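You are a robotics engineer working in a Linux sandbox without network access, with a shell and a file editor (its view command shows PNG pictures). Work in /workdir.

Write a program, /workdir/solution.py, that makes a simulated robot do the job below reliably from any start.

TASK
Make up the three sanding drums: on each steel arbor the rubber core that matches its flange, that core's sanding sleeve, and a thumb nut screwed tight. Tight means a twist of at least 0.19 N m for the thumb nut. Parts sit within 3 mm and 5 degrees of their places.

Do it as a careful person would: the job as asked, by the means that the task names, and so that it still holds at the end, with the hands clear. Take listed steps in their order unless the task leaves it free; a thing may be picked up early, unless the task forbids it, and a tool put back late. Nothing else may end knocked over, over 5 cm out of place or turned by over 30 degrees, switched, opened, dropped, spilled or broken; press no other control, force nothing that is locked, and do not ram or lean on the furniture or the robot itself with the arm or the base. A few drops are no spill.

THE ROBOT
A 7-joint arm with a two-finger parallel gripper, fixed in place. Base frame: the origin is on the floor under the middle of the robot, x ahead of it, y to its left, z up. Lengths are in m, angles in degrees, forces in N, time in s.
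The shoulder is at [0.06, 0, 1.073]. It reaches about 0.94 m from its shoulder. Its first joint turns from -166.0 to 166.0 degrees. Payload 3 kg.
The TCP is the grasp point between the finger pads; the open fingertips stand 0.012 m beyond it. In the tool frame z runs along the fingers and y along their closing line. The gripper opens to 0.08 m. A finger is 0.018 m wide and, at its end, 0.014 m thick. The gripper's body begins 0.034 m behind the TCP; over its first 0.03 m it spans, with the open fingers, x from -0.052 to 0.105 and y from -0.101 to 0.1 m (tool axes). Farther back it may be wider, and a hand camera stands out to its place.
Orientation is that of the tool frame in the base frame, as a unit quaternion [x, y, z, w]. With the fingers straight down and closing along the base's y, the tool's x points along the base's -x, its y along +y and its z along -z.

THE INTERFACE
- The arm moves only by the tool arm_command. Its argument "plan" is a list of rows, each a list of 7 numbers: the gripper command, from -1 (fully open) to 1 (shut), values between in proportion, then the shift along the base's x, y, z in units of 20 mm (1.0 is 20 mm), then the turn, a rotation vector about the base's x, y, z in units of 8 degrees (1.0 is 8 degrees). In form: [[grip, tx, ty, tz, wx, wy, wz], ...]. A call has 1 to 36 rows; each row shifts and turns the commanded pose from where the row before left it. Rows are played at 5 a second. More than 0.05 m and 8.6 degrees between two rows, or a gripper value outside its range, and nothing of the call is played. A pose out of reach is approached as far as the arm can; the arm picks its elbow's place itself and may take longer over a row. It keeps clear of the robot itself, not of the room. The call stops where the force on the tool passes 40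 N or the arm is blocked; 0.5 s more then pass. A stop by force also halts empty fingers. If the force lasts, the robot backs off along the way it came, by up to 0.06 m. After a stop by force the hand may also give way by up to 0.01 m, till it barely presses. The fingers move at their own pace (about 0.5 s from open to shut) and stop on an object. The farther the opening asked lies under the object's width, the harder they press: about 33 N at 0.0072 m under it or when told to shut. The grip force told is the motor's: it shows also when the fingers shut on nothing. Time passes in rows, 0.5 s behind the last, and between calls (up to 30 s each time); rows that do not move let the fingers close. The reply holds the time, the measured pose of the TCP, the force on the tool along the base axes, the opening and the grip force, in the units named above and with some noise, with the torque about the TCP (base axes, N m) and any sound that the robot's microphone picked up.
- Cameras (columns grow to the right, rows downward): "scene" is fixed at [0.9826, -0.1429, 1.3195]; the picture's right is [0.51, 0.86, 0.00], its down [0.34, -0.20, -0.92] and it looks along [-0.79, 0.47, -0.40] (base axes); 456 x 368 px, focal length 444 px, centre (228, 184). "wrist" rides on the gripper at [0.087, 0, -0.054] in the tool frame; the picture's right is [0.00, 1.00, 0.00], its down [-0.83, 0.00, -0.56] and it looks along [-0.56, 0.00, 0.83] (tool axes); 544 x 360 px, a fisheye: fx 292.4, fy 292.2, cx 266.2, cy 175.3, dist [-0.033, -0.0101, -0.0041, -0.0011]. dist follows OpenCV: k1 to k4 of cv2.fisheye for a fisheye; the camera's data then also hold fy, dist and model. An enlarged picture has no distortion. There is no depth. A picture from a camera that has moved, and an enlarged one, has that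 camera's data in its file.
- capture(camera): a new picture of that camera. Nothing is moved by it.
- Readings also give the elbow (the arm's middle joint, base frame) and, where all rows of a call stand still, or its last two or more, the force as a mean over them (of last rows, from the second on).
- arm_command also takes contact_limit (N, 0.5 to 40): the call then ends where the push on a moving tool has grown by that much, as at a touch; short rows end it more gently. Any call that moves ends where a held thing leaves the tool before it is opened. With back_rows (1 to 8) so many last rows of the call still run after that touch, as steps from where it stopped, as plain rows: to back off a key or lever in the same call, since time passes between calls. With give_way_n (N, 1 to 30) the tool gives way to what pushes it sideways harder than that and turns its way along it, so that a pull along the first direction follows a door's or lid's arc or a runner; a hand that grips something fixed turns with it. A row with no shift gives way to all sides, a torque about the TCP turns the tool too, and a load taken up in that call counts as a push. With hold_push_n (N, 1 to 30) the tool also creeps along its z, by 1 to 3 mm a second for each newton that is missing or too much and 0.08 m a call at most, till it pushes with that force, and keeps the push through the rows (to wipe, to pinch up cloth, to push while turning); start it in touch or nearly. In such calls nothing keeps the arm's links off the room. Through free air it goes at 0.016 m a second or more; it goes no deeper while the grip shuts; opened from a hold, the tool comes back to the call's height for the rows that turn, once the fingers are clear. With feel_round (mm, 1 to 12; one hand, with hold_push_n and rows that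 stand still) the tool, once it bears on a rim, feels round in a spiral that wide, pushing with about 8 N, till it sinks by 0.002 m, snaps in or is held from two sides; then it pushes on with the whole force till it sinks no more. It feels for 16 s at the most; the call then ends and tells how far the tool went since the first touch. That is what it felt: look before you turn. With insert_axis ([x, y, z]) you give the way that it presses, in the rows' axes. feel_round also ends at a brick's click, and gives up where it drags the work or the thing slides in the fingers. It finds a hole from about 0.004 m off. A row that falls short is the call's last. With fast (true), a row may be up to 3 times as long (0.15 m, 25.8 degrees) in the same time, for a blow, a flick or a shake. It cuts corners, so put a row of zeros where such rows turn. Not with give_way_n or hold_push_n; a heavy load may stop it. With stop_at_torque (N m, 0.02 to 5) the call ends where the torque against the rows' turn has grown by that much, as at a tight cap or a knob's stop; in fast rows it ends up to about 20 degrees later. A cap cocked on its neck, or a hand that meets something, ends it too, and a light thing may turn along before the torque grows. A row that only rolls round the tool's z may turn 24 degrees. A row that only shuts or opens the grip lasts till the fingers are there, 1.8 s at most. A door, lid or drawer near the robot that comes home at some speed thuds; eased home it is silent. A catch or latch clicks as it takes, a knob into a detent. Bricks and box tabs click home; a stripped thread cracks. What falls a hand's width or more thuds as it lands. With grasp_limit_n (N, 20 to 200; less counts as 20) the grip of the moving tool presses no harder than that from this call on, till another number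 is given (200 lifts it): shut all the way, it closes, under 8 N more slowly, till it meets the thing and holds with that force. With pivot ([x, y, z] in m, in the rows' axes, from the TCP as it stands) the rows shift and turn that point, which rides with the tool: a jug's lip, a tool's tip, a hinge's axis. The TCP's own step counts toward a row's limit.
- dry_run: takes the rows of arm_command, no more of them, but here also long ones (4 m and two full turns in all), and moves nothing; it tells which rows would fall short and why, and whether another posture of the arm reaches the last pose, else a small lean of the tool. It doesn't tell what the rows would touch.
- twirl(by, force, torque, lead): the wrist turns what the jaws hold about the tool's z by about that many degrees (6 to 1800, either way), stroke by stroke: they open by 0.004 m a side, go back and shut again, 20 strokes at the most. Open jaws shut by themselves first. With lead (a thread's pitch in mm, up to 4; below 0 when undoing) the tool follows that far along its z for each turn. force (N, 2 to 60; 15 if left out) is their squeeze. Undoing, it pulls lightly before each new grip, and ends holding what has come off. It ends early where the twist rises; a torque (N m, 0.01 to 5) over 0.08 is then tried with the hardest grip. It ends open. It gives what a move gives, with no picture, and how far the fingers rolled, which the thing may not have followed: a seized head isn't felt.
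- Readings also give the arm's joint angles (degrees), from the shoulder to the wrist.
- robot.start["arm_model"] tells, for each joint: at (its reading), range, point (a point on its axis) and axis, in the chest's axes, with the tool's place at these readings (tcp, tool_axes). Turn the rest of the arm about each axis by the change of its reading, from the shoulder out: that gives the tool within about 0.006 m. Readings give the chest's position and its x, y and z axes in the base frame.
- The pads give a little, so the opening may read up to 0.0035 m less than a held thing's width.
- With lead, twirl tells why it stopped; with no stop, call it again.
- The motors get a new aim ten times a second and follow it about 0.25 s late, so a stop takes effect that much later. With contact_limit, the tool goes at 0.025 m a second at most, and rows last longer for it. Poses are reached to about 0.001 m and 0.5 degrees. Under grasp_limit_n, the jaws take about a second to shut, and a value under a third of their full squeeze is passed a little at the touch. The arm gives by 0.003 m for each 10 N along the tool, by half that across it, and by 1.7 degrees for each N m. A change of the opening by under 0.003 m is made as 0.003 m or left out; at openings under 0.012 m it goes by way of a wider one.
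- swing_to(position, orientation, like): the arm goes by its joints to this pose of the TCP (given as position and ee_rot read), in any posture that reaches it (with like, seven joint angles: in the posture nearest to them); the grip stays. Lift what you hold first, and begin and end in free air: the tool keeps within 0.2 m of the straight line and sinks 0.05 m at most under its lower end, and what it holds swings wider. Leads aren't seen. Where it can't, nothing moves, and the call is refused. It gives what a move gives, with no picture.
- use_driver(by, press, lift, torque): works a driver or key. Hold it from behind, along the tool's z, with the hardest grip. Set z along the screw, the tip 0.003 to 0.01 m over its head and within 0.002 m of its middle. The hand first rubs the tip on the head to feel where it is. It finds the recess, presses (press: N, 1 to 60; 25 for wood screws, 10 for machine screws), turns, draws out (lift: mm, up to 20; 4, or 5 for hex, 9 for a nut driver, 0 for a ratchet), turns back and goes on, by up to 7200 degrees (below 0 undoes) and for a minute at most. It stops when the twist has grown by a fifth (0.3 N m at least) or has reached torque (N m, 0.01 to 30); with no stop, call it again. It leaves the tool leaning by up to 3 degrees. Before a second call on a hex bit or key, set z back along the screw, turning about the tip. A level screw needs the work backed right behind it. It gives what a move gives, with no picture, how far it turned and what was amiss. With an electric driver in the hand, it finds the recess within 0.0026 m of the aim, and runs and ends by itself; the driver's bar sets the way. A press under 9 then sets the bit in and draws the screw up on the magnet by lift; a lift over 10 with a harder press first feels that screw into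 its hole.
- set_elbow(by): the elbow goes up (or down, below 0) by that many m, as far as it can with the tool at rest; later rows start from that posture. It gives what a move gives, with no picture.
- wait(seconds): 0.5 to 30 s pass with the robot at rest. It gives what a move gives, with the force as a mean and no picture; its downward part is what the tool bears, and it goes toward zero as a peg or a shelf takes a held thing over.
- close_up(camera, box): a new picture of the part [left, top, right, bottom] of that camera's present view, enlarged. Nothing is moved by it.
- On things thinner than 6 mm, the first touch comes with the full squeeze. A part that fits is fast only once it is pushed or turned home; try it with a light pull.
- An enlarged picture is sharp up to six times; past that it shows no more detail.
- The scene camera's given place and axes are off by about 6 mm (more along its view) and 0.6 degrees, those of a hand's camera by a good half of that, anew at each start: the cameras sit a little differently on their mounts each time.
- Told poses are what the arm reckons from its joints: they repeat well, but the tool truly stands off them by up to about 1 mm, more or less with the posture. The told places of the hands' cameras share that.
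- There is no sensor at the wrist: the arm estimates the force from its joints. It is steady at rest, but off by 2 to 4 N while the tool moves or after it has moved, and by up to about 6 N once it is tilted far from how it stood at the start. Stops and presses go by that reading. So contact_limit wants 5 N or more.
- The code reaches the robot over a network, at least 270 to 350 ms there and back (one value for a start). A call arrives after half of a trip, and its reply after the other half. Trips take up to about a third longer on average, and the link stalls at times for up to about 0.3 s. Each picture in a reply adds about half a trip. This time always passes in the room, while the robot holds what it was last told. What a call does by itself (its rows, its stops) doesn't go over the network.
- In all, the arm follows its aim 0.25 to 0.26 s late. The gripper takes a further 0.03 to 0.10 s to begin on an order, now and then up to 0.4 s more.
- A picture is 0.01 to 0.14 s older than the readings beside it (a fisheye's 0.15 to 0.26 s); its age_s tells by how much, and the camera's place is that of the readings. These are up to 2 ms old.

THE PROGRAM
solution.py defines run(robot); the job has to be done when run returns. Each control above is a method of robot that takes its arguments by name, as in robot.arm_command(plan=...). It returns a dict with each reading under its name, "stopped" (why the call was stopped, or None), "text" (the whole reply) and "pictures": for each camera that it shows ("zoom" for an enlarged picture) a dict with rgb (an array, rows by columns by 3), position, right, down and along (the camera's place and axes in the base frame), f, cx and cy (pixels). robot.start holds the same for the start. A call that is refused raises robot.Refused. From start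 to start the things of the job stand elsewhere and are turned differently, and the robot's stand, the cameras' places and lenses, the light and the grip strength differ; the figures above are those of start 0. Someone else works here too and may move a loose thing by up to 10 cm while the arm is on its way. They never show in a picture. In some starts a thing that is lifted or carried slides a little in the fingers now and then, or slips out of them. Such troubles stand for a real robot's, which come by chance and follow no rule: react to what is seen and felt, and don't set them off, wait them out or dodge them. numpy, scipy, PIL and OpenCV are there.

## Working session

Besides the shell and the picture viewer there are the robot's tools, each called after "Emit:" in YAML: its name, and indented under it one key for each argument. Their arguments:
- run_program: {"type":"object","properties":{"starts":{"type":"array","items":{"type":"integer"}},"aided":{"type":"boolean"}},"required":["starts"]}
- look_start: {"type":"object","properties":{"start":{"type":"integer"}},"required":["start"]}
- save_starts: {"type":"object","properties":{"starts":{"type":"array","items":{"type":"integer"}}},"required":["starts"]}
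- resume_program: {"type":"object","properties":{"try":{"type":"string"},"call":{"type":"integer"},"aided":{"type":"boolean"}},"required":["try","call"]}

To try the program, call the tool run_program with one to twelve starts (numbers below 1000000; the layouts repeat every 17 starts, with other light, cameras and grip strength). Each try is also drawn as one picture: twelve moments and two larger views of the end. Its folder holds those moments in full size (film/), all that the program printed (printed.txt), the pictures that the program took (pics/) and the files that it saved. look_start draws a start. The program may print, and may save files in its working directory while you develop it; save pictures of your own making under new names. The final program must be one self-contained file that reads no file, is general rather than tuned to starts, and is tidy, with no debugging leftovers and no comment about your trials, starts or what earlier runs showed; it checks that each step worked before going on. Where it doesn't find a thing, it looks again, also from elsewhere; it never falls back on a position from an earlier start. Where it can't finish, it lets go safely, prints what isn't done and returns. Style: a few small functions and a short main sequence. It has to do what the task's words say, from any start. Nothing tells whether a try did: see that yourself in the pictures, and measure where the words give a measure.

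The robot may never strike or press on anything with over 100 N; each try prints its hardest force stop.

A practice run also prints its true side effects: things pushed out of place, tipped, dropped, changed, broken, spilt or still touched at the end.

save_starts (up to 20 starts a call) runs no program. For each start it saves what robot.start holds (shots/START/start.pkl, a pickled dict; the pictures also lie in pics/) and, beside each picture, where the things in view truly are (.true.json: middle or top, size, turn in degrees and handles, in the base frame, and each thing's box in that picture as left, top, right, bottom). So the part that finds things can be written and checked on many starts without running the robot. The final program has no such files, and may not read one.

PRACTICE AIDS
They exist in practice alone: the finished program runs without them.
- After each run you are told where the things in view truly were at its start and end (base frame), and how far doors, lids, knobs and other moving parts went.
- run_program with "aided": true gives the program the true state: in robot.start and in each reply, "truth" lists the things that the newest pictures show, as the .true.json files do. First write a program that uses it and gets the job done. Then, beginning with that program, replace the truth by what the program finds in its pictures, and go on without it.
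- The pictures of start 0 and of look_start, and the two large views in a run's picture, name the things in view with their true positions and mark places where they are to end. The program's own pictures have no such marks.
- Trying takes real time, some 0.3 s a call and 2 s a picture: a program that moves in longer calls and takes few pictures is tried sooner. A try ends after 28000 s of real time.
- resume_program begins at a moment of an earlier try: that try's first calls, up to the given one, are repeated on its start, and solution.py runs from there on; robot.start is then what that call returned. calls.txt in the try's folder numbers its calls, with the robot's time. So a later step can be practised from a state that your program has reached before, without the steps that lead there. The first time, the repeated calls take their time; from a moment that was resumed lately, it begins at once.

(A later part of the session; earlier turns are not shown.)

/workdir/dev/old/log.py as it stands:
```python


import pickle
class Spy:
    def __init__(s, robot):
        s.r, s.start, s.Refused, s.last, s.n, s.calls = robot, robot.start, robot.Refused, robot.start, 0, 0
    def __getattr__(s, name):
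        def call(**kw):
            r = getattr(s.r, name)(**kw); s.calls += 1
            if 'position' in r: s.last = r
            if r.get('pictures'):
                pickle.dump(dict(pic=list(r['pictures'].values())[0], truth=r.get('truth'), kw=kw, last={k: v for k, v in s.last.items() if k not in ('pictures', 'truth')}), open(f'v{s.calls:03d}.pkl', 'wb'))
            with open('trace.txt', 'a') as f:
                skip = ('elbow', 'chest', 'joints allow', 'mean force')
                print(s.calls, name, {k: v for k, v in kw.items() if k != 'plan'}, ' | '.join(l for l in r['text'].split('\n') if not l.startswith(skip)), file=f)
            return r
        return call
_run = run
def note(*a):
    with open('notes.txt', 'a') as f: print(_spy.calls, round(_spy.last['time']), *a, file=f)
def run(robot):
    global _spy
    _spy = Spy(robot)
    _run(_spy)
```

```bash
cd /workdir; sed -n 480,1000p dev/main.py
```

```text
    return zip(share[peaks], spots[peaks])


def colour_share(part, masks):
    """How much of the part's wall has its colour."""
    normals = CIRCLE @ frame_round(part.axis)
    wall = part.centre + (part.radius - 0.0025) * normals
    hits = np.array([sample(mask, view.project(wall[None]))[0] for view, mask in masks.items()])
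    facing = np.array([(unit(view.eye - wall) * normals).sum(1).clip(0) ** 2 for view in masks])
    return np.nansum(hits * facing) / (facing[np.isfinite(hits)].sum() + 1e-6)


def standing_parts(kind, views, grid):
    """The parts of one kind that stand on the bench."""
    masks, found, parts = {view: coloured(view, kind, []) for view in views}, [], []
    for _, spot in colour_spots(masks, grid, [half_height(kind)], kind.radii[1]):
        near = ranked((-apart(view.eye, spot), view) for view in views
                      if np.isfinite(sample(view.logs, view.project(spot + 0.02 * CIRCLE[None]))).all())[:6]
        if len(near) > 1:
            score, part = best(seek(Part(kind, radius, spot, UP), near, square(0.024)) for radius in set(kind.radii))
            if score > 0.55 and colour_share(part, masks) > 0.3:
                found.append((score, fit_part(part, near, (0.004, 0.004), 0.01 * np.eye(3)[:2])[1]))
    note(kind.name, *[x for s, p in sorted(found, key=lambda f: -f[0]) for x in (s, p)])  #dev
    for part in ranked(found):
        wanted = sum(other.radius == part.radius for other in parts) < kind.radii.count(part.radius)
        if wanted and all(apart(part.centre, other.centre) > 0.015 for other in parts):
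            parts.append(part)
    return parts


def taper(nut, views):
    """By how much the nut looks wider at its top than at its collar."""
    signs = np.array([[[-1, 1], [1, 1]], [[-1, -1], [1, -1]]])
    tones = []
    for view in views:
        corners = nut.centre + signs @ [0.0114 * unit(np.cross(nut.axis, nut.centre - view.eye)), 0.0062 * nut.axis]
        top, collar = sample(view.logs, view.project(corners)) @ NUT.tone
        tones.append(top - collar)
    return np.nan_to_num(tones).mean()


def posture(part, views):
    """How a part near that place stands, lies or leans. Also gives the share of its outline that is seen."""
    def fitted(trial):
        return fit_part(trial, views, (0.006, 0.004, 0.002, 0.001, 0.001), 0.005 * np.eye(3),
                        0.3 * frame_round(trial.axis)[:2])

    def rated(support, trial):
        aloft = min(abs(trial.bottom - BENCH), 0.004)
        return support - 40 * aloft + (taper(trial, views) / 2 if trial.kind is NUT else 0), trial

    axes = [UP] + [attitude(yaw, tilt).apply(-UP) for tilt in (30, 60, 90) for yaw in range(0, 360, 30)]
    shifts = lattice([(-0.016, 0.016), (-0.016, 0.016), (-0.016, 0.044)], 0.004)
    trials = ranked(seek(replace(part, axis=axis), views, shifts) for axis in axes)[:6]
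    trials = ranked(rated(*fitted(replace(trial, axis=way * trial.axis))) for trial in trials for way in (1, -1))
    support, part = fitted(trials[0])
    note("   posture", support, part)  #dev
    axis = part.axis if part.kind is NUT or part.axis[2] > 0 else -part.axis
    return support, replace(part, axis=axis if -0.9 < axis[2] < 0.99 else axis.round())


def inspect(hand, bench, part):
    """Measures a part from three sides."""
    over, views = at_height(bench.clear_of_sander(part.centre), HOVER), []
    for yaw in (-70, 45, 160):
        hand.move(over, (polar(over)[0] + yaw, 0))
        views.append(hand.zoom(part.centre + 0.015 * UP, part.radius + 0.05))
    return posture(part, views)


def look_closely(hand, part):
    """Where exactly the part under the hand is."""
    views = [hand.zoom(part.centre, part.radius + 0.04)]
    support, found = best(fit_part(guess, views, (0.004, 0.002, 0.001), 0.01 * np.eye(3)[:2])
                          for guess in (part, seek(part, views, square(0.015))[1]))
    note("close", support, found, (found.centre - part.centre) * 1000)  #dev
    if support < 0.35:
        raise Trouble(f"the {part.kind.name} is no longer where it was")
    return found


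def agreement(views, grid):
    """How well the fine detail of the views matches, were it lying at the grid's points."""
    total = power = count = 0
    for view in views:
        flat = sample(view.logs[..., 0], view.project(grid))
        detail = flat - cv2.GaussianBlur(flat, (5, 5), 0)
        count += np.isfinite(detail)
        detail = np.nan_to_num(detail)
        detail /= np.sqrt(cv2.GaussianBlur(detail ** 2, (7, 7), 0) + 0.012 ** 2)
        total, power = total + detail, power + detail ** 2
    return cv2.GaussianBlur((total ** 2 - power) / (count * (count - 1) + 6), (0, 0), 1.5)


def relief(views, grid):
    """Points on the edges of whatever stands on the bench."""
    heights = np.arange(0, 0.17, 0.004)
    scores = np.array([agreement(views, grid + height * UP) for height in heights])
    likely = (scores == ndimage.maximum_filter1d(scores, 9, axis=0)) & (scores > 0.2)
    levels, rows, columns = np.nonzero(likely)
    points, scores, votes = grid[rows, columns] + np.outer(heights[levels], UP), scores[likely], 0
    for view in views:
        top = np.zeros(view.logs.shape[:2])
        pixels = tuple(np.clip(view.project(points)[:, ::-1], 0, np.subtract(top.shape, 1)).astype(int).T)
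        np.maximum.at(top, pixels, scores)
        votes += np.isfinite(view.logs[pixels][:, 0]) * np.sign(scores - 0.75 * ndimage.maximum_filter(top, 3)[pixels])
    return points[(votes > 1) & (levels > 0)]


class Bench:
    """What is known of the bench: the rack, the loose and the fitted parts, and the clutter round them."""

    def __init__(self, hand):
        self.flanges = find_rack(hand)
        along = unit(self.flanges[2] - self.flanges[0])
        self.middle, self.axes = at_height(self.flanges[1], BENCH), np.array([along, np.cross(UP, along), UP])
        self.grid = self.middle + lattice(WORK_AREA, STEP)[0] @ self.axes
        views = survey(hand, self.middle, 5)
        self.loose = [part for kind in KINDS for part in standing_parts(kind, views, self.grid)]
        self.fitted, self.failed_turns = [], []
        self.review(views)
        dump(flanges=self.flanges, mount=hand.mount)  #dev

    def seat(self, kind, size):
        foot = self.flanges[size] + (kind is NUT) * 2 * half_height(CORE) * UP
        return Part(kind, kind.radii[size], foot + half_height(kind) * UP, UP)

    def clear_of_sander(self, point):
        return point - max((point - self.middle) @ self.axes[1] - 0.13, 0) * self.axes[1]

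    def known_points(self):
        fixtures = np.vstack([lattice(spans, 0.007).reshape(-1, 3) for spans in (BOARD, SANDER_TABLE, SANDER_DISC)])
        tips = [flange + ARBOR * UP + 0.004 * CIRCLE[::3] for flange in self.flanges]
        return np.vstack([self.middle + fixtures @ self.axes, *tips, *(part.rims() for part in self.loose + self.fitted)])

    def review(self, views):
        """Forgets the loose parts that are no longer where they were, and maps the clutter."""
        masks = {kind: {view: coloured(view, kind, []) for view in views} for kind in KINDS}
        note("still", *[colour_share(part, masks[part.kind]) for part in self.loose])  #dev
        self.loose = [part for part in self.loose if colour_share(part, masks[part.kind]) > 0.3]
        points = relief(views, self.grid)
        gaps, _ = KDTree(self.known_points()[:, :2]).query(points[:, :2])
        self.clutter = points[gaps > 0.01]
        for part in self.loose + self.fitted:
            self.account_for(part)

    def account_for(self, part):
        """Takes the part's own edges out of the clutter."""
        sides = ConvexHull(part.rims()[:, :2]).equations
        outside = (self.clutter[:, :2] @ sides[:, :2].T + sides[:, 2]).max(1) > 0.008
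        self.clutter = self.clutter[outside | (self.clutter[:, 2] > TALL)]

    def obstacles(self, near, reach):
        """The points round a place that the hand must not meet, and how sure each is."""
        known = self.known_points()
        points, weights = np.vstack([known, self.clutter]), np.repeat([1, 0.2], [len(known), len(self.clutter)])
        return points[apart(points, near) < reach], weights[apart(points, near) < reach]

    def free_spots(self):
        """Places beside the rack with the most room round them."""
        spots = self.middle + lattice([(-0.24, 0.24), (-0.12, 0.09), (0, 0)], 0.03).reshape(-1, 3) @ self.axes
        room, _ = KDTree(self.obstacles(self.middle, 1)[0][:, :2]).query(spots[:, :2], [3])
        return spots[np.argsort(-room[:, 0])[:12]]


# ---------------------------------------------------------------- planning

def wrist_place(tcp, axes):
    flange = tcp - 0.207 * axes[:, 2]
    return flange + 0.088 * unit(axes[:, :2] @ ((SHOULDER - flange) @ axes[:, :2]))


def risk(obstacles, tcp, turn, opening, sweep=0):
    """Rates how hard the hand would meet things, or the ends of its reach, on its way along its axis to that pose."""
    (points, weights), axes = obstacles, turn.as_matrix()
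    boxes = np.vstack([BODY_BOXES, FINGER_BOXES + [0, 0, opening / 2, opening / 2 + abs(sweep), 0]]).T
    wrists = np.array([wrist_place(place, axes) for place in (tcp, backed_off(tcp, turn, HOVER + 0.02))])
    stretch = np.linalg.norm(wrists - SHOULDER, axis=1)
    local = (points - tcp) @ axes
    near = (local[:, 2] < 0.03) & (abs(local[:, :2]).max(1) < 0.14)
    x, y, z = local[near].T[..., None]
    gaps = np.max([boxes[0] - x, x - boxes[1], boxes[2] - abs(y), abs(y) - boxes[3], z - boxes[4]], 0).clip(0)
    berths = np.where(points[near, 2] > TALL, 0.003, 0.001)
    lowest = tcp[2] + (BODY_BOXES[:, :2] * axes[2, 0] + BODY_BOXES[:, 4:] * axes[2, 2]).min()
    return (weights[near] @ np.exp(-gaps.min(1) / berths)
            + 0.3 * np.exp(-gaps[:, :len(BODY_BOXES)].min(initial=1) / 0.01)
            + 0.3 * weights @ (np.linalg.norm(points - wrists[0], axis=1) < 0.08)
            + 30 * np.exp((BENCH - lowest) / 0.0015)
            + np.exp(max(stretch.max() - 0.7, 0.21 - stretch.min()) / 0.005))


def awkward(yaw):
    """Rates a yaw, counted from the bearing, by how far the wrist has to roll for it."""
    return abs(yaw - 45) / 1000 + max(abs(yaw - 45) - 135, 0) / 20


def grip_place(part, turn, sweep):
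    tcp = part.centre + turn.apply(part.kind.grip * turn.inv().apply(part.axis) * [1, 0, 1] - [0, sweep, PAD])
    slope, _, drop = abs(turn.as_matrix()[2])
    return at_height(tcp, max(tcp[2], part.bottom + 0.004 + 0.009 * slope + 0.012 * drop))


def in_hand(part, tcp, turn):
    """The part in the tool frame, once the fingers have centred it, and squared it unless it is taken askew."""
    centre, axis = turn.inv().apply([part.centre - tcp, part.axis])
    return replace(part, centre=centre * [1, 0, 1], axis=unit(axis * [1, abs(axis[1]) > 0.1, 1]))


def upright_lean(held):
    return np.degrees(np.arctan2(held.axis[0], -held.axis[2]))


def resting_lean(held):
    """The lean at which the held part can best be stood or laid on the bench, and by how much it then tips."""
    leans = upright_lean(held) - np.array([0, 90]) * np.sign(upright_lean(held))
    possible = leans.clip(-28, 50)
    return min(zip(possible, abs(leans - possible)), key=lambda pair: pair[1])


def plan_put(bench, held, centre, lean, next_leans=()):
    """The merit and the attitude of the best way to put the held part there, with room to come back at other leans."""
    obstacles, bearing, options = bench.obstacles(centre, 0.33), polar(centre)[0], []
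    for yaw in YAWS[::3]:
        turns = [attitude(bearing + yaw, each) for each in (lean, *next_leans)]
        tcp = centre - turns[0].apply(held.centre)
        options.append((-sum(risk(obstacles, tcp, turn, held.opening) for turn in turns) - awkward(yaw),
                        (bearing + yaw, lean)))
    return best(options)


def plan_route(bench, held, seat):
    """The merit of this hold, and the attitude for the arbor, or None where the part is better taken up anew."""
    detour = -4 - resting_lean(held)[1] ** 2 / 50, None
    lean = upright_lean(held)
    return best([detour, plan_put(bench, held, seat.centre, lean)]) if abs(lean) < 64 and not held.axis[1] else detour


def plan_grasp(bench, part, seat):
    """The part with its axis toward the end that is to be its top, and the attitude and sweep to take it with."""
    obstacles, bearing = bench.obstacles(part.centre, 0.33), polar(part.centre)[0]
    ends = [part] if part.kind is NUT or part.axis[2] > 0.7 else [part, replace(part, axis=-part.axis)]
    choice, routes = (-np.inf,), {}
    for sweep, lean, end, yaw in product((0, SWEEP, -SWEEP) if part.kind is NUT else [0], LEANS, ends, YAWS):
        askew = abs(heading(bearing + yaw + 90) @ end.axis) > 0.03
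        if (merit := -awkward(yaw) - abs(lean) / 40 - 2 * bool(sweep) - 2 * askew) > choice[0]:
            turn = attitude(bearing + yaw, lean)
            tcp = grip_place(end, turn, sweep)
            held = in_hand(end, tcp, turn)
            if (key := (round(upright_lean(held)), bool(held.axis[1]))) not in routes:
                routes[key] = plan_route(bench, held, seat)[0]
            merit += routes[key] - risk(obstacles, tcp, turn, held.opening, sweep)
            merit -= sum(5 * np.exp(-(turn * failed.inv()).magnitude() / 0.4) for failed in bench.failed_turns)
            choice = best([choice, (merit, end, (bearing + yaw, lean), sweep)])
    note("plan", choice[0], choice[2][0] - bearing, choice[2][1], choice[3], choice[1], "askew", heading(choice[2][0] + 90) @ choice[1].axis)  #dev
    return choice[1:]


# ---------------------------------------------------------------- handling

def grip(hand, bench, part, angles, sweep=0):
    """Comes down on the part along the tool's axis and shuts the fingers on it. Gives the part as it is held."""
    turn = attitude(*angles)
    tcp = grip_place(part, turn, sweep)
    bench.failed_turns.append(turn)  # till it has worked
    hand.opening = min(in_hand(part, tcp, turn).opening + 2 * abs(sweep), OPEN)
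    hand.reach(backed_off(tcp, turn, max(HOVER, part.centre[2] + 0.06)), angles)
    part = look_closely(hand, part)
    tcp = grip_place(part, turn, sweep)
    if apart(hand.place, above := backed_off(tcp, turn, hand.place[2])) > 0.004:
        hand.reach(above, angles)
    if stop := hand.creep(tcp, angles):
        note("grip stopped", (hand.place - tcp) * 1000)  #dev
        raise Trouble(stop)
    hand.jaws(0, grasp_limit_n=part.kind.squeeze)
    note("grip", hand.now["grip_width"], hand.now["finger_force"], (hand.place - tcp) * 1000)  #dev
    if not hand.grips(held := in_hand(part, hand.place, hand.turn)):
        raise Trouble(f"the fingers did not close on the {part.kind.name}")
    bench.failed_turns.pop()
    return held


def lift(hand, bench, held, lean):
    """Draws the hand back till the part clears all that stands near, at this lean and at that one."""
    top = bench.obstacles(hand.place, 0.12)[0][:, 2].max(initial=FLANGE_TOP + ARBOR)
    hang = np.linalg.norm(held.centre) + half_height(held.kind) + max(abs(hand.angles[1]), abs(lean)) / 1000
    hand.withdraw(min(top + 0.025, HOVER) + hang)


def lower(hand, held, centre, angles):
    """Carries the part over that place and lowers it till it bears. Gives where the tool is meant to end."""
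    tcp = centre - attitude(*angles).apply(held.centre)
    hand.reach(at_height(tcp, hand.place[2]), angles, 0.03)
    dev_hold(hand, held)  #dev
    hand.creep(tcp - 0.002 * UP, angles)
    note("lower", angles[0] - polar(centre)[0], angles[1], (hand.place - tcp) * 1000, hand.now["stopped"])  #dev
    if not hand.grips(held):
        raise Trouble(f"the {held.kind.name} slipped out of the fingers")
    return tcp


def release(hand):
    hand.jaws(hand.opening or min(hand.now["grip_width"] + 0.013, OPEN))
    hand.withdraw(HOVER + max(-hand.angles[1] - 25, 0) / 500)


def slide_on(hand, held, centre, angles):
    """Lowers the part on its arbor and feels for the hole where it bears early. Gives whether it went on."""
    tcp = lower(hand, held, centre, angles)
    if held.kind is NUT or hand.place[2] > tcp[2] + 0.008:
        hand.play(np.zeros((10, 6)), hold_push_n=8, feel_round=4, insert_axis=[0, 0, -1])
        note("feel", (hand.place - tcp) * 1000, hand.now["stopped"], hand.now["text"].split("\n")[-2:])  #dev
    if hand.place[2] > tcp[2] + 0.042:
        return False
    if hand.place[2] > tcp[2] + 0.008:
        hand.creep(at_height(hand.place, tcp[2]), angles)
        note("on", (hand.place - tcp) * 1000, hand.now["stopped"])  #dev
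    return True


def set_aside(hand, bench, held):
    """Stands or lays the part on a free spot of the bench, to take it up in a better way."""
    lean, _ = resting_lean(held)
    turn = attitude(0, lean)
    rise = (turn.apply(held.centre)[2] - turn.apply(held.rims())[:, 2].min() + 0.001) * UP
    plans = [(*plan_put(bench, held, spot + rise, lean, [45]), spot + rise) for spot in bench.free_spots()]
    _, angles, centre = best(plans)
    note("aside", _, centre * 1000)  #dev
    lower(hand, held, centre, angles)


def bring(hand, bench, part, seat):
    """Takes the part to its arbor, or to a spot from where that is easier. Gives whether it is on the arbor."""
    seat = replace(seat, centre=seat.centre + (seat.kind is NUT) * THREAD * UP)
    hand.recentre(polar(bench.middle)[0])
    held = grip(hand, bench, *plan_grasp(bench, part, seat))
    _, angles = plan_route(bench, held, seat)
    lift(hand, bench, held, angles[1] if angles else 0)
    dev_mishap(hand, bench, held, seat)  #dev
    height = hand.place[2]
    went_on = angles is not None and slide_on(hand, held, seat.centre, angles)
    if not went_on:
        hand.reach(at_height(hand.place, height), hand.angles, 0.02)
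        set_aside(hand, bench, held)
    release(hand)
    return went_on


def run_down(hand, depth):
    """Twirls the nut down its thread till half a turn short of that depth, or till the twist rises."""
    left = 360 * depth / PITCH - 180
    while left > 60:
        hand.now = hand.robot.twirl(by=min(round(left), 1440), force=15, torque=TIGHT, lead=1000 * PITCH)
        note("twirl", hand.place[2] * 1000 - 951, hand.now["fingers rolled"], hand.now["stopped"], dev_nut(hand))  #dev
        left -= left if hand.now["stopped"] else max(hand.now["fingers rolled"], 360)


def wring(hand):
    """Gives the nut one stroke. Gives whether it took the full twist, and then firms it by a short turn more."""
    step = [0, 0, 0, 0, 0, -4]
    if tight := "torque" in (hand.play([step] * 32, stop_at_torque=TIGHT) or ""):
        hand.play([step] * 6)
    return tight


def tighten(hand, bench, nut, seat):
    """Runs the nut down, and turns it on with the hardest grip till it has been felt to be tight four times."""
    angles = polar(seat.centre)[0] + 90, 0
    held, times_tight = grip(hand, bench, nut, angles), 0
    tcp = at_height(hand.place, seat.centre[2] + held.centre[2])
    run_down(hand, nut.centre[2] - seat.centre[2])
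    for _ in range(20):
        hand.jaws(held.opening)
        hand.reach(tcp, angles)
        hand.jaws(0, grasp_limit_n=NUT.squeeze)
        if not hand.grips(held):
            break
        times_tight += wring(hand)
        note("twirl stroke", hand.now["finger_force"], angles[0] - hand.angles[0], times_tight, dev_nut(hand))  #dev
        if times_tight == 4:
            dev_proof(hand, held, tcp, angles)  #dev
            return release(hand)
    raise Trouble("the nut did not come tight")


def seated(part, seat, slack):
    """Whether the part is on its arbor, and no higher than that over its seat."""
    return part.axis[2] > 0.99 and apart(part.centre, seat.centre) < 0.003 and part.centre[2] < seat.centre[2] + slack


def confirm(hand, seat, rise=0):
    """Checks from above that the part is on its arbor, that high over its seat."""
    part = replace(seat, centre=seat.centre + rise * UP)
    hand.move(at_height(seat.centre, HOVER), (hand.angles[0], 0))
    views = [hand.zoom(part.centre, part.radius + 0.04)]
    support, found = fit_part(part, views, (0.003, 0.002, 0.001), np.diag([0.001, 0.001, 0.003]))
    note("confirm", support, found, (found.centre - part.centre) * 1000)  #dev
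    if support < 0.3 or not seated(found, part, 0.003):
        raise Trouble(f"the {seat.kind.name} is not seen in its place")
    return part


def search(hand, bench, seat):
    """Looks over the bench again and then closely at whatever might be the part, the nearest first."""
    last_seen = hand.place
    for stops in (5, 6):
        views = survey(hand, bench.middle, stops)
        bench.review(views)
        masks = {view: coloured(view, seat.kind, bench.loose + bench.fitted) for view in views}
        spots = colour_spots(masks, bench.grid, np.arange(0.008, 0.1, 0.008), seat.radius)
        spots = list(spots); note("spots", *[x for s, p in sorted(spots, key=lambda e: -e[0] + apart(e[1], last_seen))[:5] for x in (s, p * 1000)])  #dev
        for spot in ranked((share - apart(spot, last_seen), spot) for share, spot in spots)[:stops - 1]:
            support, part = inspect(hand, bench, replace(seat, centre=spot))
            if support > 0.4:
                bench.account_for(part)
                return part
    return None


def let_go(hand):
    """Sets down what the hand may still hold, and gets as clear as it can."""
    with suppress(Trouble, hand.robot.Refused):
        if not hand.opening and hand.now["grip_width"] > 0.008:
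            hand.creep(at_height(hand.place, BENCH + 0.016), hand.angles)
        release(hand)


def fit(hand, bench, seat):
    """Gets one part home on its arbor, finding it anew after each mishap. Gives whether that was done."""
    part = next((part for part in bench.loose if (part.kind, part.radius) == (seat.kind, seat.radius)), None)
    bench.loose, bench.failed_turns = [other for other in bench.loose if other is not part], []
    rise = THREAD if seat.kind is NUT else 0
    for _ in range(7):
        try:
            if not (part := part or search(hand, bench, seat)):
                print(f"A {seat.kind.name} was not found.")
                break
            if not seated(part, seat, rise + 0.003):
                part = bring(hand, bench, part, seat) and confirm(hand, seat, rise)
            if part and seat.kind is NUT:
                tighten(hand, bench, part, seat)
                confirm(hand, seat)
            if part:
                bench.fitted.append(seat)
                return True
        except (Trouble, hand.robot.Refused) as trouble:
            print(f"Trouble with a {seat.kind.name}: {trouble}")
            note("TROUBLE", trouble)  #dev
            part = None
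            let_go(hand)
    return False


def run(robot):
    hand, todo = Hand(robot), [list(KINDS) for _ in SIZES]
    try:
        bench = Bench(hand)
        for _, kind, size in product(range(2), KINDS, range(len(SIZES))):
            if todo[size][:1] == [kind] and fit(hand, bench, bench.seat(kind, size)):
                todo[size].remove(kind)
        hand.recentre(polar(bench.middle)[0])
    except (Trouble, robot.Refused) as trouble:
        print(f"Stopped: {trouble}")
    for name, kinds in zip(SIZES, todo):
        print(f"The {name} drum", f"is not done: {', '.join(kind.name for kind in kinds)}." if kinds else "is done.")
```

```bash
cd /workdir; cat dev/log.py; cat dev/tw.sh; ls runs/027_start16 | head -20; tail -30 runs/027_start16/printed.txt
```

```text
import pickle, re, time
class Spy:
    def __init__(s, robot):
        s.r, s.start, s.Refused, s.last, s.n, s.calls, s.truth = robot, robot.start, robot.Refused, robot.start, 0, 0, None
    def __getattr__(s, name):
        def call(**kw):
            r = getattr(s.r, name)(**kw); s.calls += 1
            if 'position' in r: s.last = r
            if r.get('pictures'):
                s.truth = r.get('truth')
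                pickle.dump(dict(pic=list(r['pictures'].values())[0], truth=r.get('truth'), kw=kw, last={k: v for k, v in s.last.items() if k not in ('pictures', 'truth')}), open(f'v{s.calls:04d}.pkl', 'wb'))
            with open('trace.txt', 'a') as f:
                skip = ('elbow', 'chest', 'joints allow', 'mean force')
                print(s.calls, name, {k: v for k, v in kw.items() if k != 'plan'}, ' | '.join(l for l in r['text'].split('\n') if not l.startswith(skip)), file=f)
            return r
        return call
def true_of(p):
    T = [t for t in _spy.truth or [] if p.kind.name in t['name']]
    return min(T, key=lambda t: np.linalg.norm(t['centre'] - p.centre)) if T else None
def fmt(a):
    if isinstance(a, Part):
        t = true_of(a)
        tail = f" err {fmt((a.centre - t['centre']) * 1000)} truetilt {t.get('tilt')}" if t and np.linalg.norm(t['centre'] - a.centre) < 0.03 else ''
        return f"<{a.kind.name}{a.radius * 2000:.0f} {fmt(a.centre * 1000)} tilt {np.degrees(np.arccos(np.clip(a.axis[2], -1, 1))):.0f}{tail}>"
    if isinstance(a, np.ndarray): return '[' + ' '.join('%.1f' % x for x in a.ravel()) + ']'
    if isinstance(a, (float, np.floating)): return '%.3g' % a
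    return re.sub(r'; the commanded pose.*|stopped in row \d+: ', '', str(a))[:110]
def note(*a):
    with open('notes.txt', 'a') as f: print(_spy.calls, round(_spy.last['time']), *map(fmt, a), file=f)
def dump(**kw): pickle.dump(kw, open('cal.pkl', 'wb'))
def dev_hold(hand, held):
    part = replace(held, centre=hand.place + hand.turn.apply(held.centre), axis=hand.turn.apply(held.axis))
    if DEV.get('hold'):
        hand.zoom(part.centre, part.radius + 0.035)
        part = replace(held, centre=hand.place + hand.turn.apply(held.centre), axis=hand.turn.apply(held.axis))
        note('hold', part, held.centre * 1000, held.axis * 100)
def dev_nut(hand):
    if not DEV.get('nut'): return ''
    _spy.capture(camera='wrist'); t = true_of(Part(NUT, 0, hand.place, UP))
    return t and (t['centre'][2], t['yaw'], t['tilt'])
def dev_proof(hand, held, tcp, angles):
    if DEV.get('proof'):
        def torque(): return np.mean([(hand.rest(), hand.now['wrist_torque'][2])[1] for _ in range(4)])
        hand.jaws(held.opening); hand.reach(tcp, (angles[0] - 70, 0)); base = torque(); hand.jaws(0)
        out = [dev_nut(hand)[1]]
        for _ in range(12):
            hand.play([[0, 0, 0, 0, 0, 1.5]] * 2); out.append('%.2f/%d' % (torque() - base, dev_nut(hand)[1] - out[0]))
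        note('twirl proof', *out)
_mishaps = set()
def dev_mishap(hand, bench, held, seat):
    key = held.kind.name, round(seat.centre[0], 2), round(seat.centre[1], 2)
    if key in _mishaps or _rng.random() > DEV.get('mishap', 0): return _mishaps.add(key)
    _mishaps.add(key)
    place = hand.place + _rng.random() * (at_height(seat.centre, hand.place[2]) - hand.place)
    hand.move(place, (hand.angles[0], _rng.uniform(0, 40)))
    note('MISHAP')
    hand.jaws(held.opening)
    raise Trouble('practice drop')
if DEV.get('notwirl'):
    def tighten(hand, bench, nut, seat): seat.centre = nut.centre
if DEV.get('askew'):
    _plan, _askewed = plan_grasp, set()
    def plan_grasp(bench, part, seat):
        global YAWS
        key, keep = (part.kind.name, round(seat.centre[1], 2)), YAWS
        if abs(part.axis[2]) < 0.2 and key not in _askewed and _rng.random() < DEV['askew']:
            aim = _rng.uniform(0.3, 1)
            YAWS = [y for y in keep if abs(abs(heading(polar(part.centre)[0] + y + 90) @ part.axis) - aim) < 0.1]
        _askewed.add(key) if abs(part.axis[2]) < 0.2 else 0
        try: return _plan(bench, part, seat)
        finally: YAWS = keep
_run = run
def run(robot):
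    global _spy, _rng
    _spy = Spy(robot); _rng = np.random.default_rng(int(robot.start['pictures']['wrist']['rgb'].sum()))
    _run(_spy)
grep 'twirl\|TROUBLE\|confirm.*nut' $1/notes.txt | sed 's/confirm.*/--/; s/it turns too hard, or the strokes slip, at about/HARD/; s/twirl //; s/the twist rose to the torque that was asked/ROSE/' | cut -d' ' -f3- | cut -c1-110 | uniq | head -${2:-60} | tr '\n' ';'; echo
cal.pkl
calls.txt
film
film.png
notes.txt
pics
printed.txt
solution.py
trace.txt
v0005.pkl
v0008.pkl
v0010.pkl
v0012.pkl
v0015.pkl
v0017.pkl
v0019.pkl
v0022.pkl
v0024.pkl
v0026.pkl
v0029.pkl
The small drum is done.
The medium drum is done.
The large drum is done.
```

```bash
cd /workdir/runs; for r in 025_start1 025_start6 025_start10 025_start14; do echo == $r; sh ../dev/tw.sh $r | cut -c1-1500; done; grep -n "twirl" 027_start16/trace.txt | cut -c1-400
```

```text
== 025_start1
TROUBLE the held thing left the tool;--;3.6 1.12e+03 None (0.946, 177.0, 0);0.6 860 None (0.943, 36.0, 0);stroke 38.1 144 0 (0.942, -107.0, 0);stroke 38.1 60.4 1 (0.942, -169.0, 0);stroke 38 2.44 2 (0.942, -172.0, 0);stroke 37.5 38.5 3 (0.942, -178.0, 0);proof (0.942, 179.0, 0);--;4.3 1.09e+03 None (0.946, 161.0, 0);1.8 890 None (0.943, -6.0, 0);stroke 37.7 144 0 (0.942, -150.0, 0);stroke 38.1 109 1 (0.942, 143.0, 0);stroke 37.6 8.65 2 (0.942, 142.0, 0);stroke 38.1 10.9 3 (0.942, 141.0, 0);proof (0.942, 132.0, 0);--;3.1 1.09e+03 None (0.946, -64.0, 0);0 890 None (0.943, 127.0, 0);stroke 37.8 18 1 (0.943, 109.0, 0);stroke 37.9 144 1 (0.942, -34.0, 0);stroke 37.7 101 2 (0.942, -104.0, 0);stroke 38.2 6.32 3 (0.942, -104.0, 0);proof (0.942, -105.0, 0);--;
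== 025_start6
--;5.1 1.09e+03 None (0.946, -6.0, 0);2.5 890 None (0.943, -169.0, 0);stroke 31.4 144 0 (0.942, 48.0, 0);stroke 30.7 46.7 1 (0.942, -3.0, 0);stroke 31.4 37.6 2 (0.942, -26.0, 0);stroke 30.9 13.7 3 (0.942, -28.0, 0);proof (0.942, -48.0, 0);--;3 1.08e+03 None (0.946, -65.0, 0);0.7 900 None (0.943, 122.0, 0);stroke 30.9 144 0 (0.942, -21.0, 0);stroke 31 144 0 (0.942, -141.0, 0);stroke 30.9 26 1 (0.942, -141.0, 0);stroke 31.2 144 1 (0.942, -141.0, 0);stroke 31.6 0.421 2 (0.942, -141.0, 0);stroke 30.6 144 2 (0.942, -141.0, 0);stroke 30.8 88.2 3 (0.942, -141.0, 0);proof (0.942, -141.0, 0);--;3.1 1.09e+03 None (0.946, -19.0, 0);0.1 890 None (0.943, 173.0, 0);stroke 30.8 144 0 (0.942, 29.0, 0);stroke 30.9 56.8 1 (0.942, -28.0, 0);stroke 31.2 66 2 (0.942, -33.0, 0);stroke 31 25.7 3 (0.942, -60.0, 0);proof (0.942, -63.0, 0);--;
== 025_start10
--;3.7 1.09e+03 None (0.946, -141.0, 0);0.4 890 None (0.943, 53.0, 0);stroke 30.5 144 0 (0.942, -83.0, 0);stroke 30.4 110 1 (0.942, 166.0, 0);stroke 29.9 36.7 2 (0.942, 147.0, 0);stroke 29.9 8.15 3 (0.942, 148.0, 0);proof (0.942, 147.0, 0);--;4.4 1.09e+03 None (0.946, 6.0, 0);1.7 890 None (0.943, -155.0, 0);stroke 30.9 144 0 (0.942, 61.0, 0);stroke 29.8 66.7 1 (0.942, -7.0, 0);stroke 30 31.1 2 (0.942, -35.0, 0);stroke 29.9 3.75 3 (0.942, -35.0, 0);proof (0.942, -46.0, 0);--;3.8 1.09e+03 None (0.946, -99.0, 0);1.1 890 None (0.943, 91.0, 0);stroke 29.9 144 0 (0.942, -53.0, 0);stroke 30.2 143 0 (0.942, -116.0, 0);stroke 29.9 120 1 (0.942, 140.0, 0);stroke 30.6 144 1 (0.942, 140.0, 0);stroke 30 144 1 (0.942, 140.0, 0);stroke 30.3 4.35 2 (0.942, 140.0, 0);stroke 29.9 2.57 3 (0.942, 140.0, 0);proof (0.942, 140.0, 0);--;
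== 025_start14
TROUBLE the fingers did not close on the core;--;4.7 1.09e+03 None (0.946, 33.0, 0);2.5 890 None (0.943, -129.0, 0);stroke 36.8 144 0 (0.942, 87.0, 0);stroke 36.8 56.3 1 (0.942, 29.0, 0);stroke 36.8 4.25 2 (0.942, 25.0, 0);stroke 37.2 2.18 3 (0.942, 23.0, 0);proof (0.942, 19.0, 0);--;5.1 1.08e+03 None (0.946, 150.0, 0);3.1 900 None (0.943, -28.0, 0);stroke 36.9 144 0 (0.942, -172.0, 0);stroke 36.9 61.6 1 (0.942, 133.0, 0);stroke 36.7 5.39 2 (0.942, 131.0, 0);stroke 36.7 6.51 3 (0.942, 131.0, 0);proof (0.942, 127.0, 0);--;5.7 1.08e+03 None (0.946, -56.0, 0);1.3 900 None (0.943, 122.0, 0);stroke 37.1 144 0 (0.942, -21.0, 0);stroke 36.7 99.6 1 (0.942, -126.0, 0);stroke 37.2 10.3 2 (0.942, -127.0, 0);stroke 37.2 11 3 (0.942, -127.0, 0);proof (0.942, -127.0, 0);--;
225:225 twirl {'by': 1440, 'force': 15, 'torque': 0.3, 'lead': 1.25} time: 457.7 | position: [0.6138, 0.2849, 0.9552] | ee_rot: [0.665, 0.747, 0.006, 0.003] | contact_force: [-0.2, -0.5, -1.5] | wrist_torque: [0.18, -0.1, 0.06] | grip_width: 0.0378 | finger_force: 0.0 | joint angles: [34.8, 19.8, -8.1, 110.1, 3.5, 49.5, 108.3] | fingers rolled: 1100.0 | strokes: 7
227:227 twirl {'by': 880, 'force': 15, 'torque': 0.3, 'lead': 1.25} time: 516.1 | position: [0.6138, 0.285, 0.952] | ee_rot: [0.527, 0.85, 0.002, 0.007] | contact_force: [0.2, -0.6, -0.5] | wrist_torque: [0.22, 0.01, 0.07] | grip_width: 0.0378 | finger_force: 0.1 | joint angles: [29.5, 20.0, -2.2, 110.0, 0.1, 49.4, 90.9] | fingers rolled: 880.0 | strokes: 6
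372:372 twirl {'by': 1440, 'force': 15, 'torque': 0.3, 'lead': 1.25} time: 816.8 | position: [0.614, 0.208, 0.9548] | ee_rot: [0.819, 0.574, 0.006, -0.007] | contact_force: [0.7, -1.1, 1.0] | wrist_torque: [0.18, 0.07, 0.16] | grip_width: 0.0382 | finger_force: 0.1 | joint angles: [58.5, 19.5, -40.1, 116.4, 17.7, 49.4, 118.5] | fingers rolled: 1120.0 | strokes: 7
374:374 twirl {'by': 860, 'force': 15, 'torque': 0.3, 'lead': 1.25} time: 882.7 | position: [0.614, 0.208, 0.9524] | ee_rot: [0.92, 0.392, 0.007, -0.005] | contact_force: [1.1, 1.1, -0.7] | wrist_torque: [0.01, 0.02, 0.15] | grip_width: 0.0384 | finger_force: 0.1 | joint angles: [89.7, 61.0, -85.3, 112.3, 65.1, 75.3, 115.7] | fingers rolled: 590.0 | strokes: 9
376:376 twirl {'by': 270, 'force': 15, 'torque': 0.3, 'lead': 1.25} time: 908.6 | position: [0.6143, 0.2078, 0.9524] | ee_rot: [0.376, 0.926, 0.01, 0.001] | contact_force: [0.3, -0.1, -2.9] | wrist_torque: [0.07, 0.07, 0.08] | grip_width: 0.0382 | finger_force: 0.0 | joint angles: [67.9, 23.0, -50.2, 116.5, 24.1, 50.0, 48.4] | fingers rolled: 270.0 | strokes: 3
526:526 twirl {'by': 1440, 'force': 15, 'torque': 0.3, 'lead': 1.25} time: 1209.0 | position: [0.6139, 0.12, 0.9543] | ee_rot: [0.698, 0.716, 0.004, 0.003] | contact_force: [2.0, -1.0, 1.5] | wrist_torque: [0.21, 0.15, 0.18] | grip_width: 0.0382 | finger_force: 0.0 | joint angles: [19.0, 11.3, -6.9, 122.6, 1.9, 45.6, 99.5] | fingers rolled: 1090.0 | strokes: 7
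528:528 twirl {'by': 890, 'force': 15, 'torque': 0.3, 'lead': 1.25} time: 1267.4 | position: [0.6137, 0.1204, 0.951] | ee_rot: [0.634, 0.773, -0.001, 0.003] | contact_force: [-0.5, -1.1, 0.9] | wrist_torque: [0.28, -0.11, 0.22] | grip_width: 0.0378 | finger_force: 0.0 | joint angles: [15.9, 11.8, -3.6, 122.3, 0.5, 45.9, 90.7] | fingers rolled: 890.0 | strokes: 6
```

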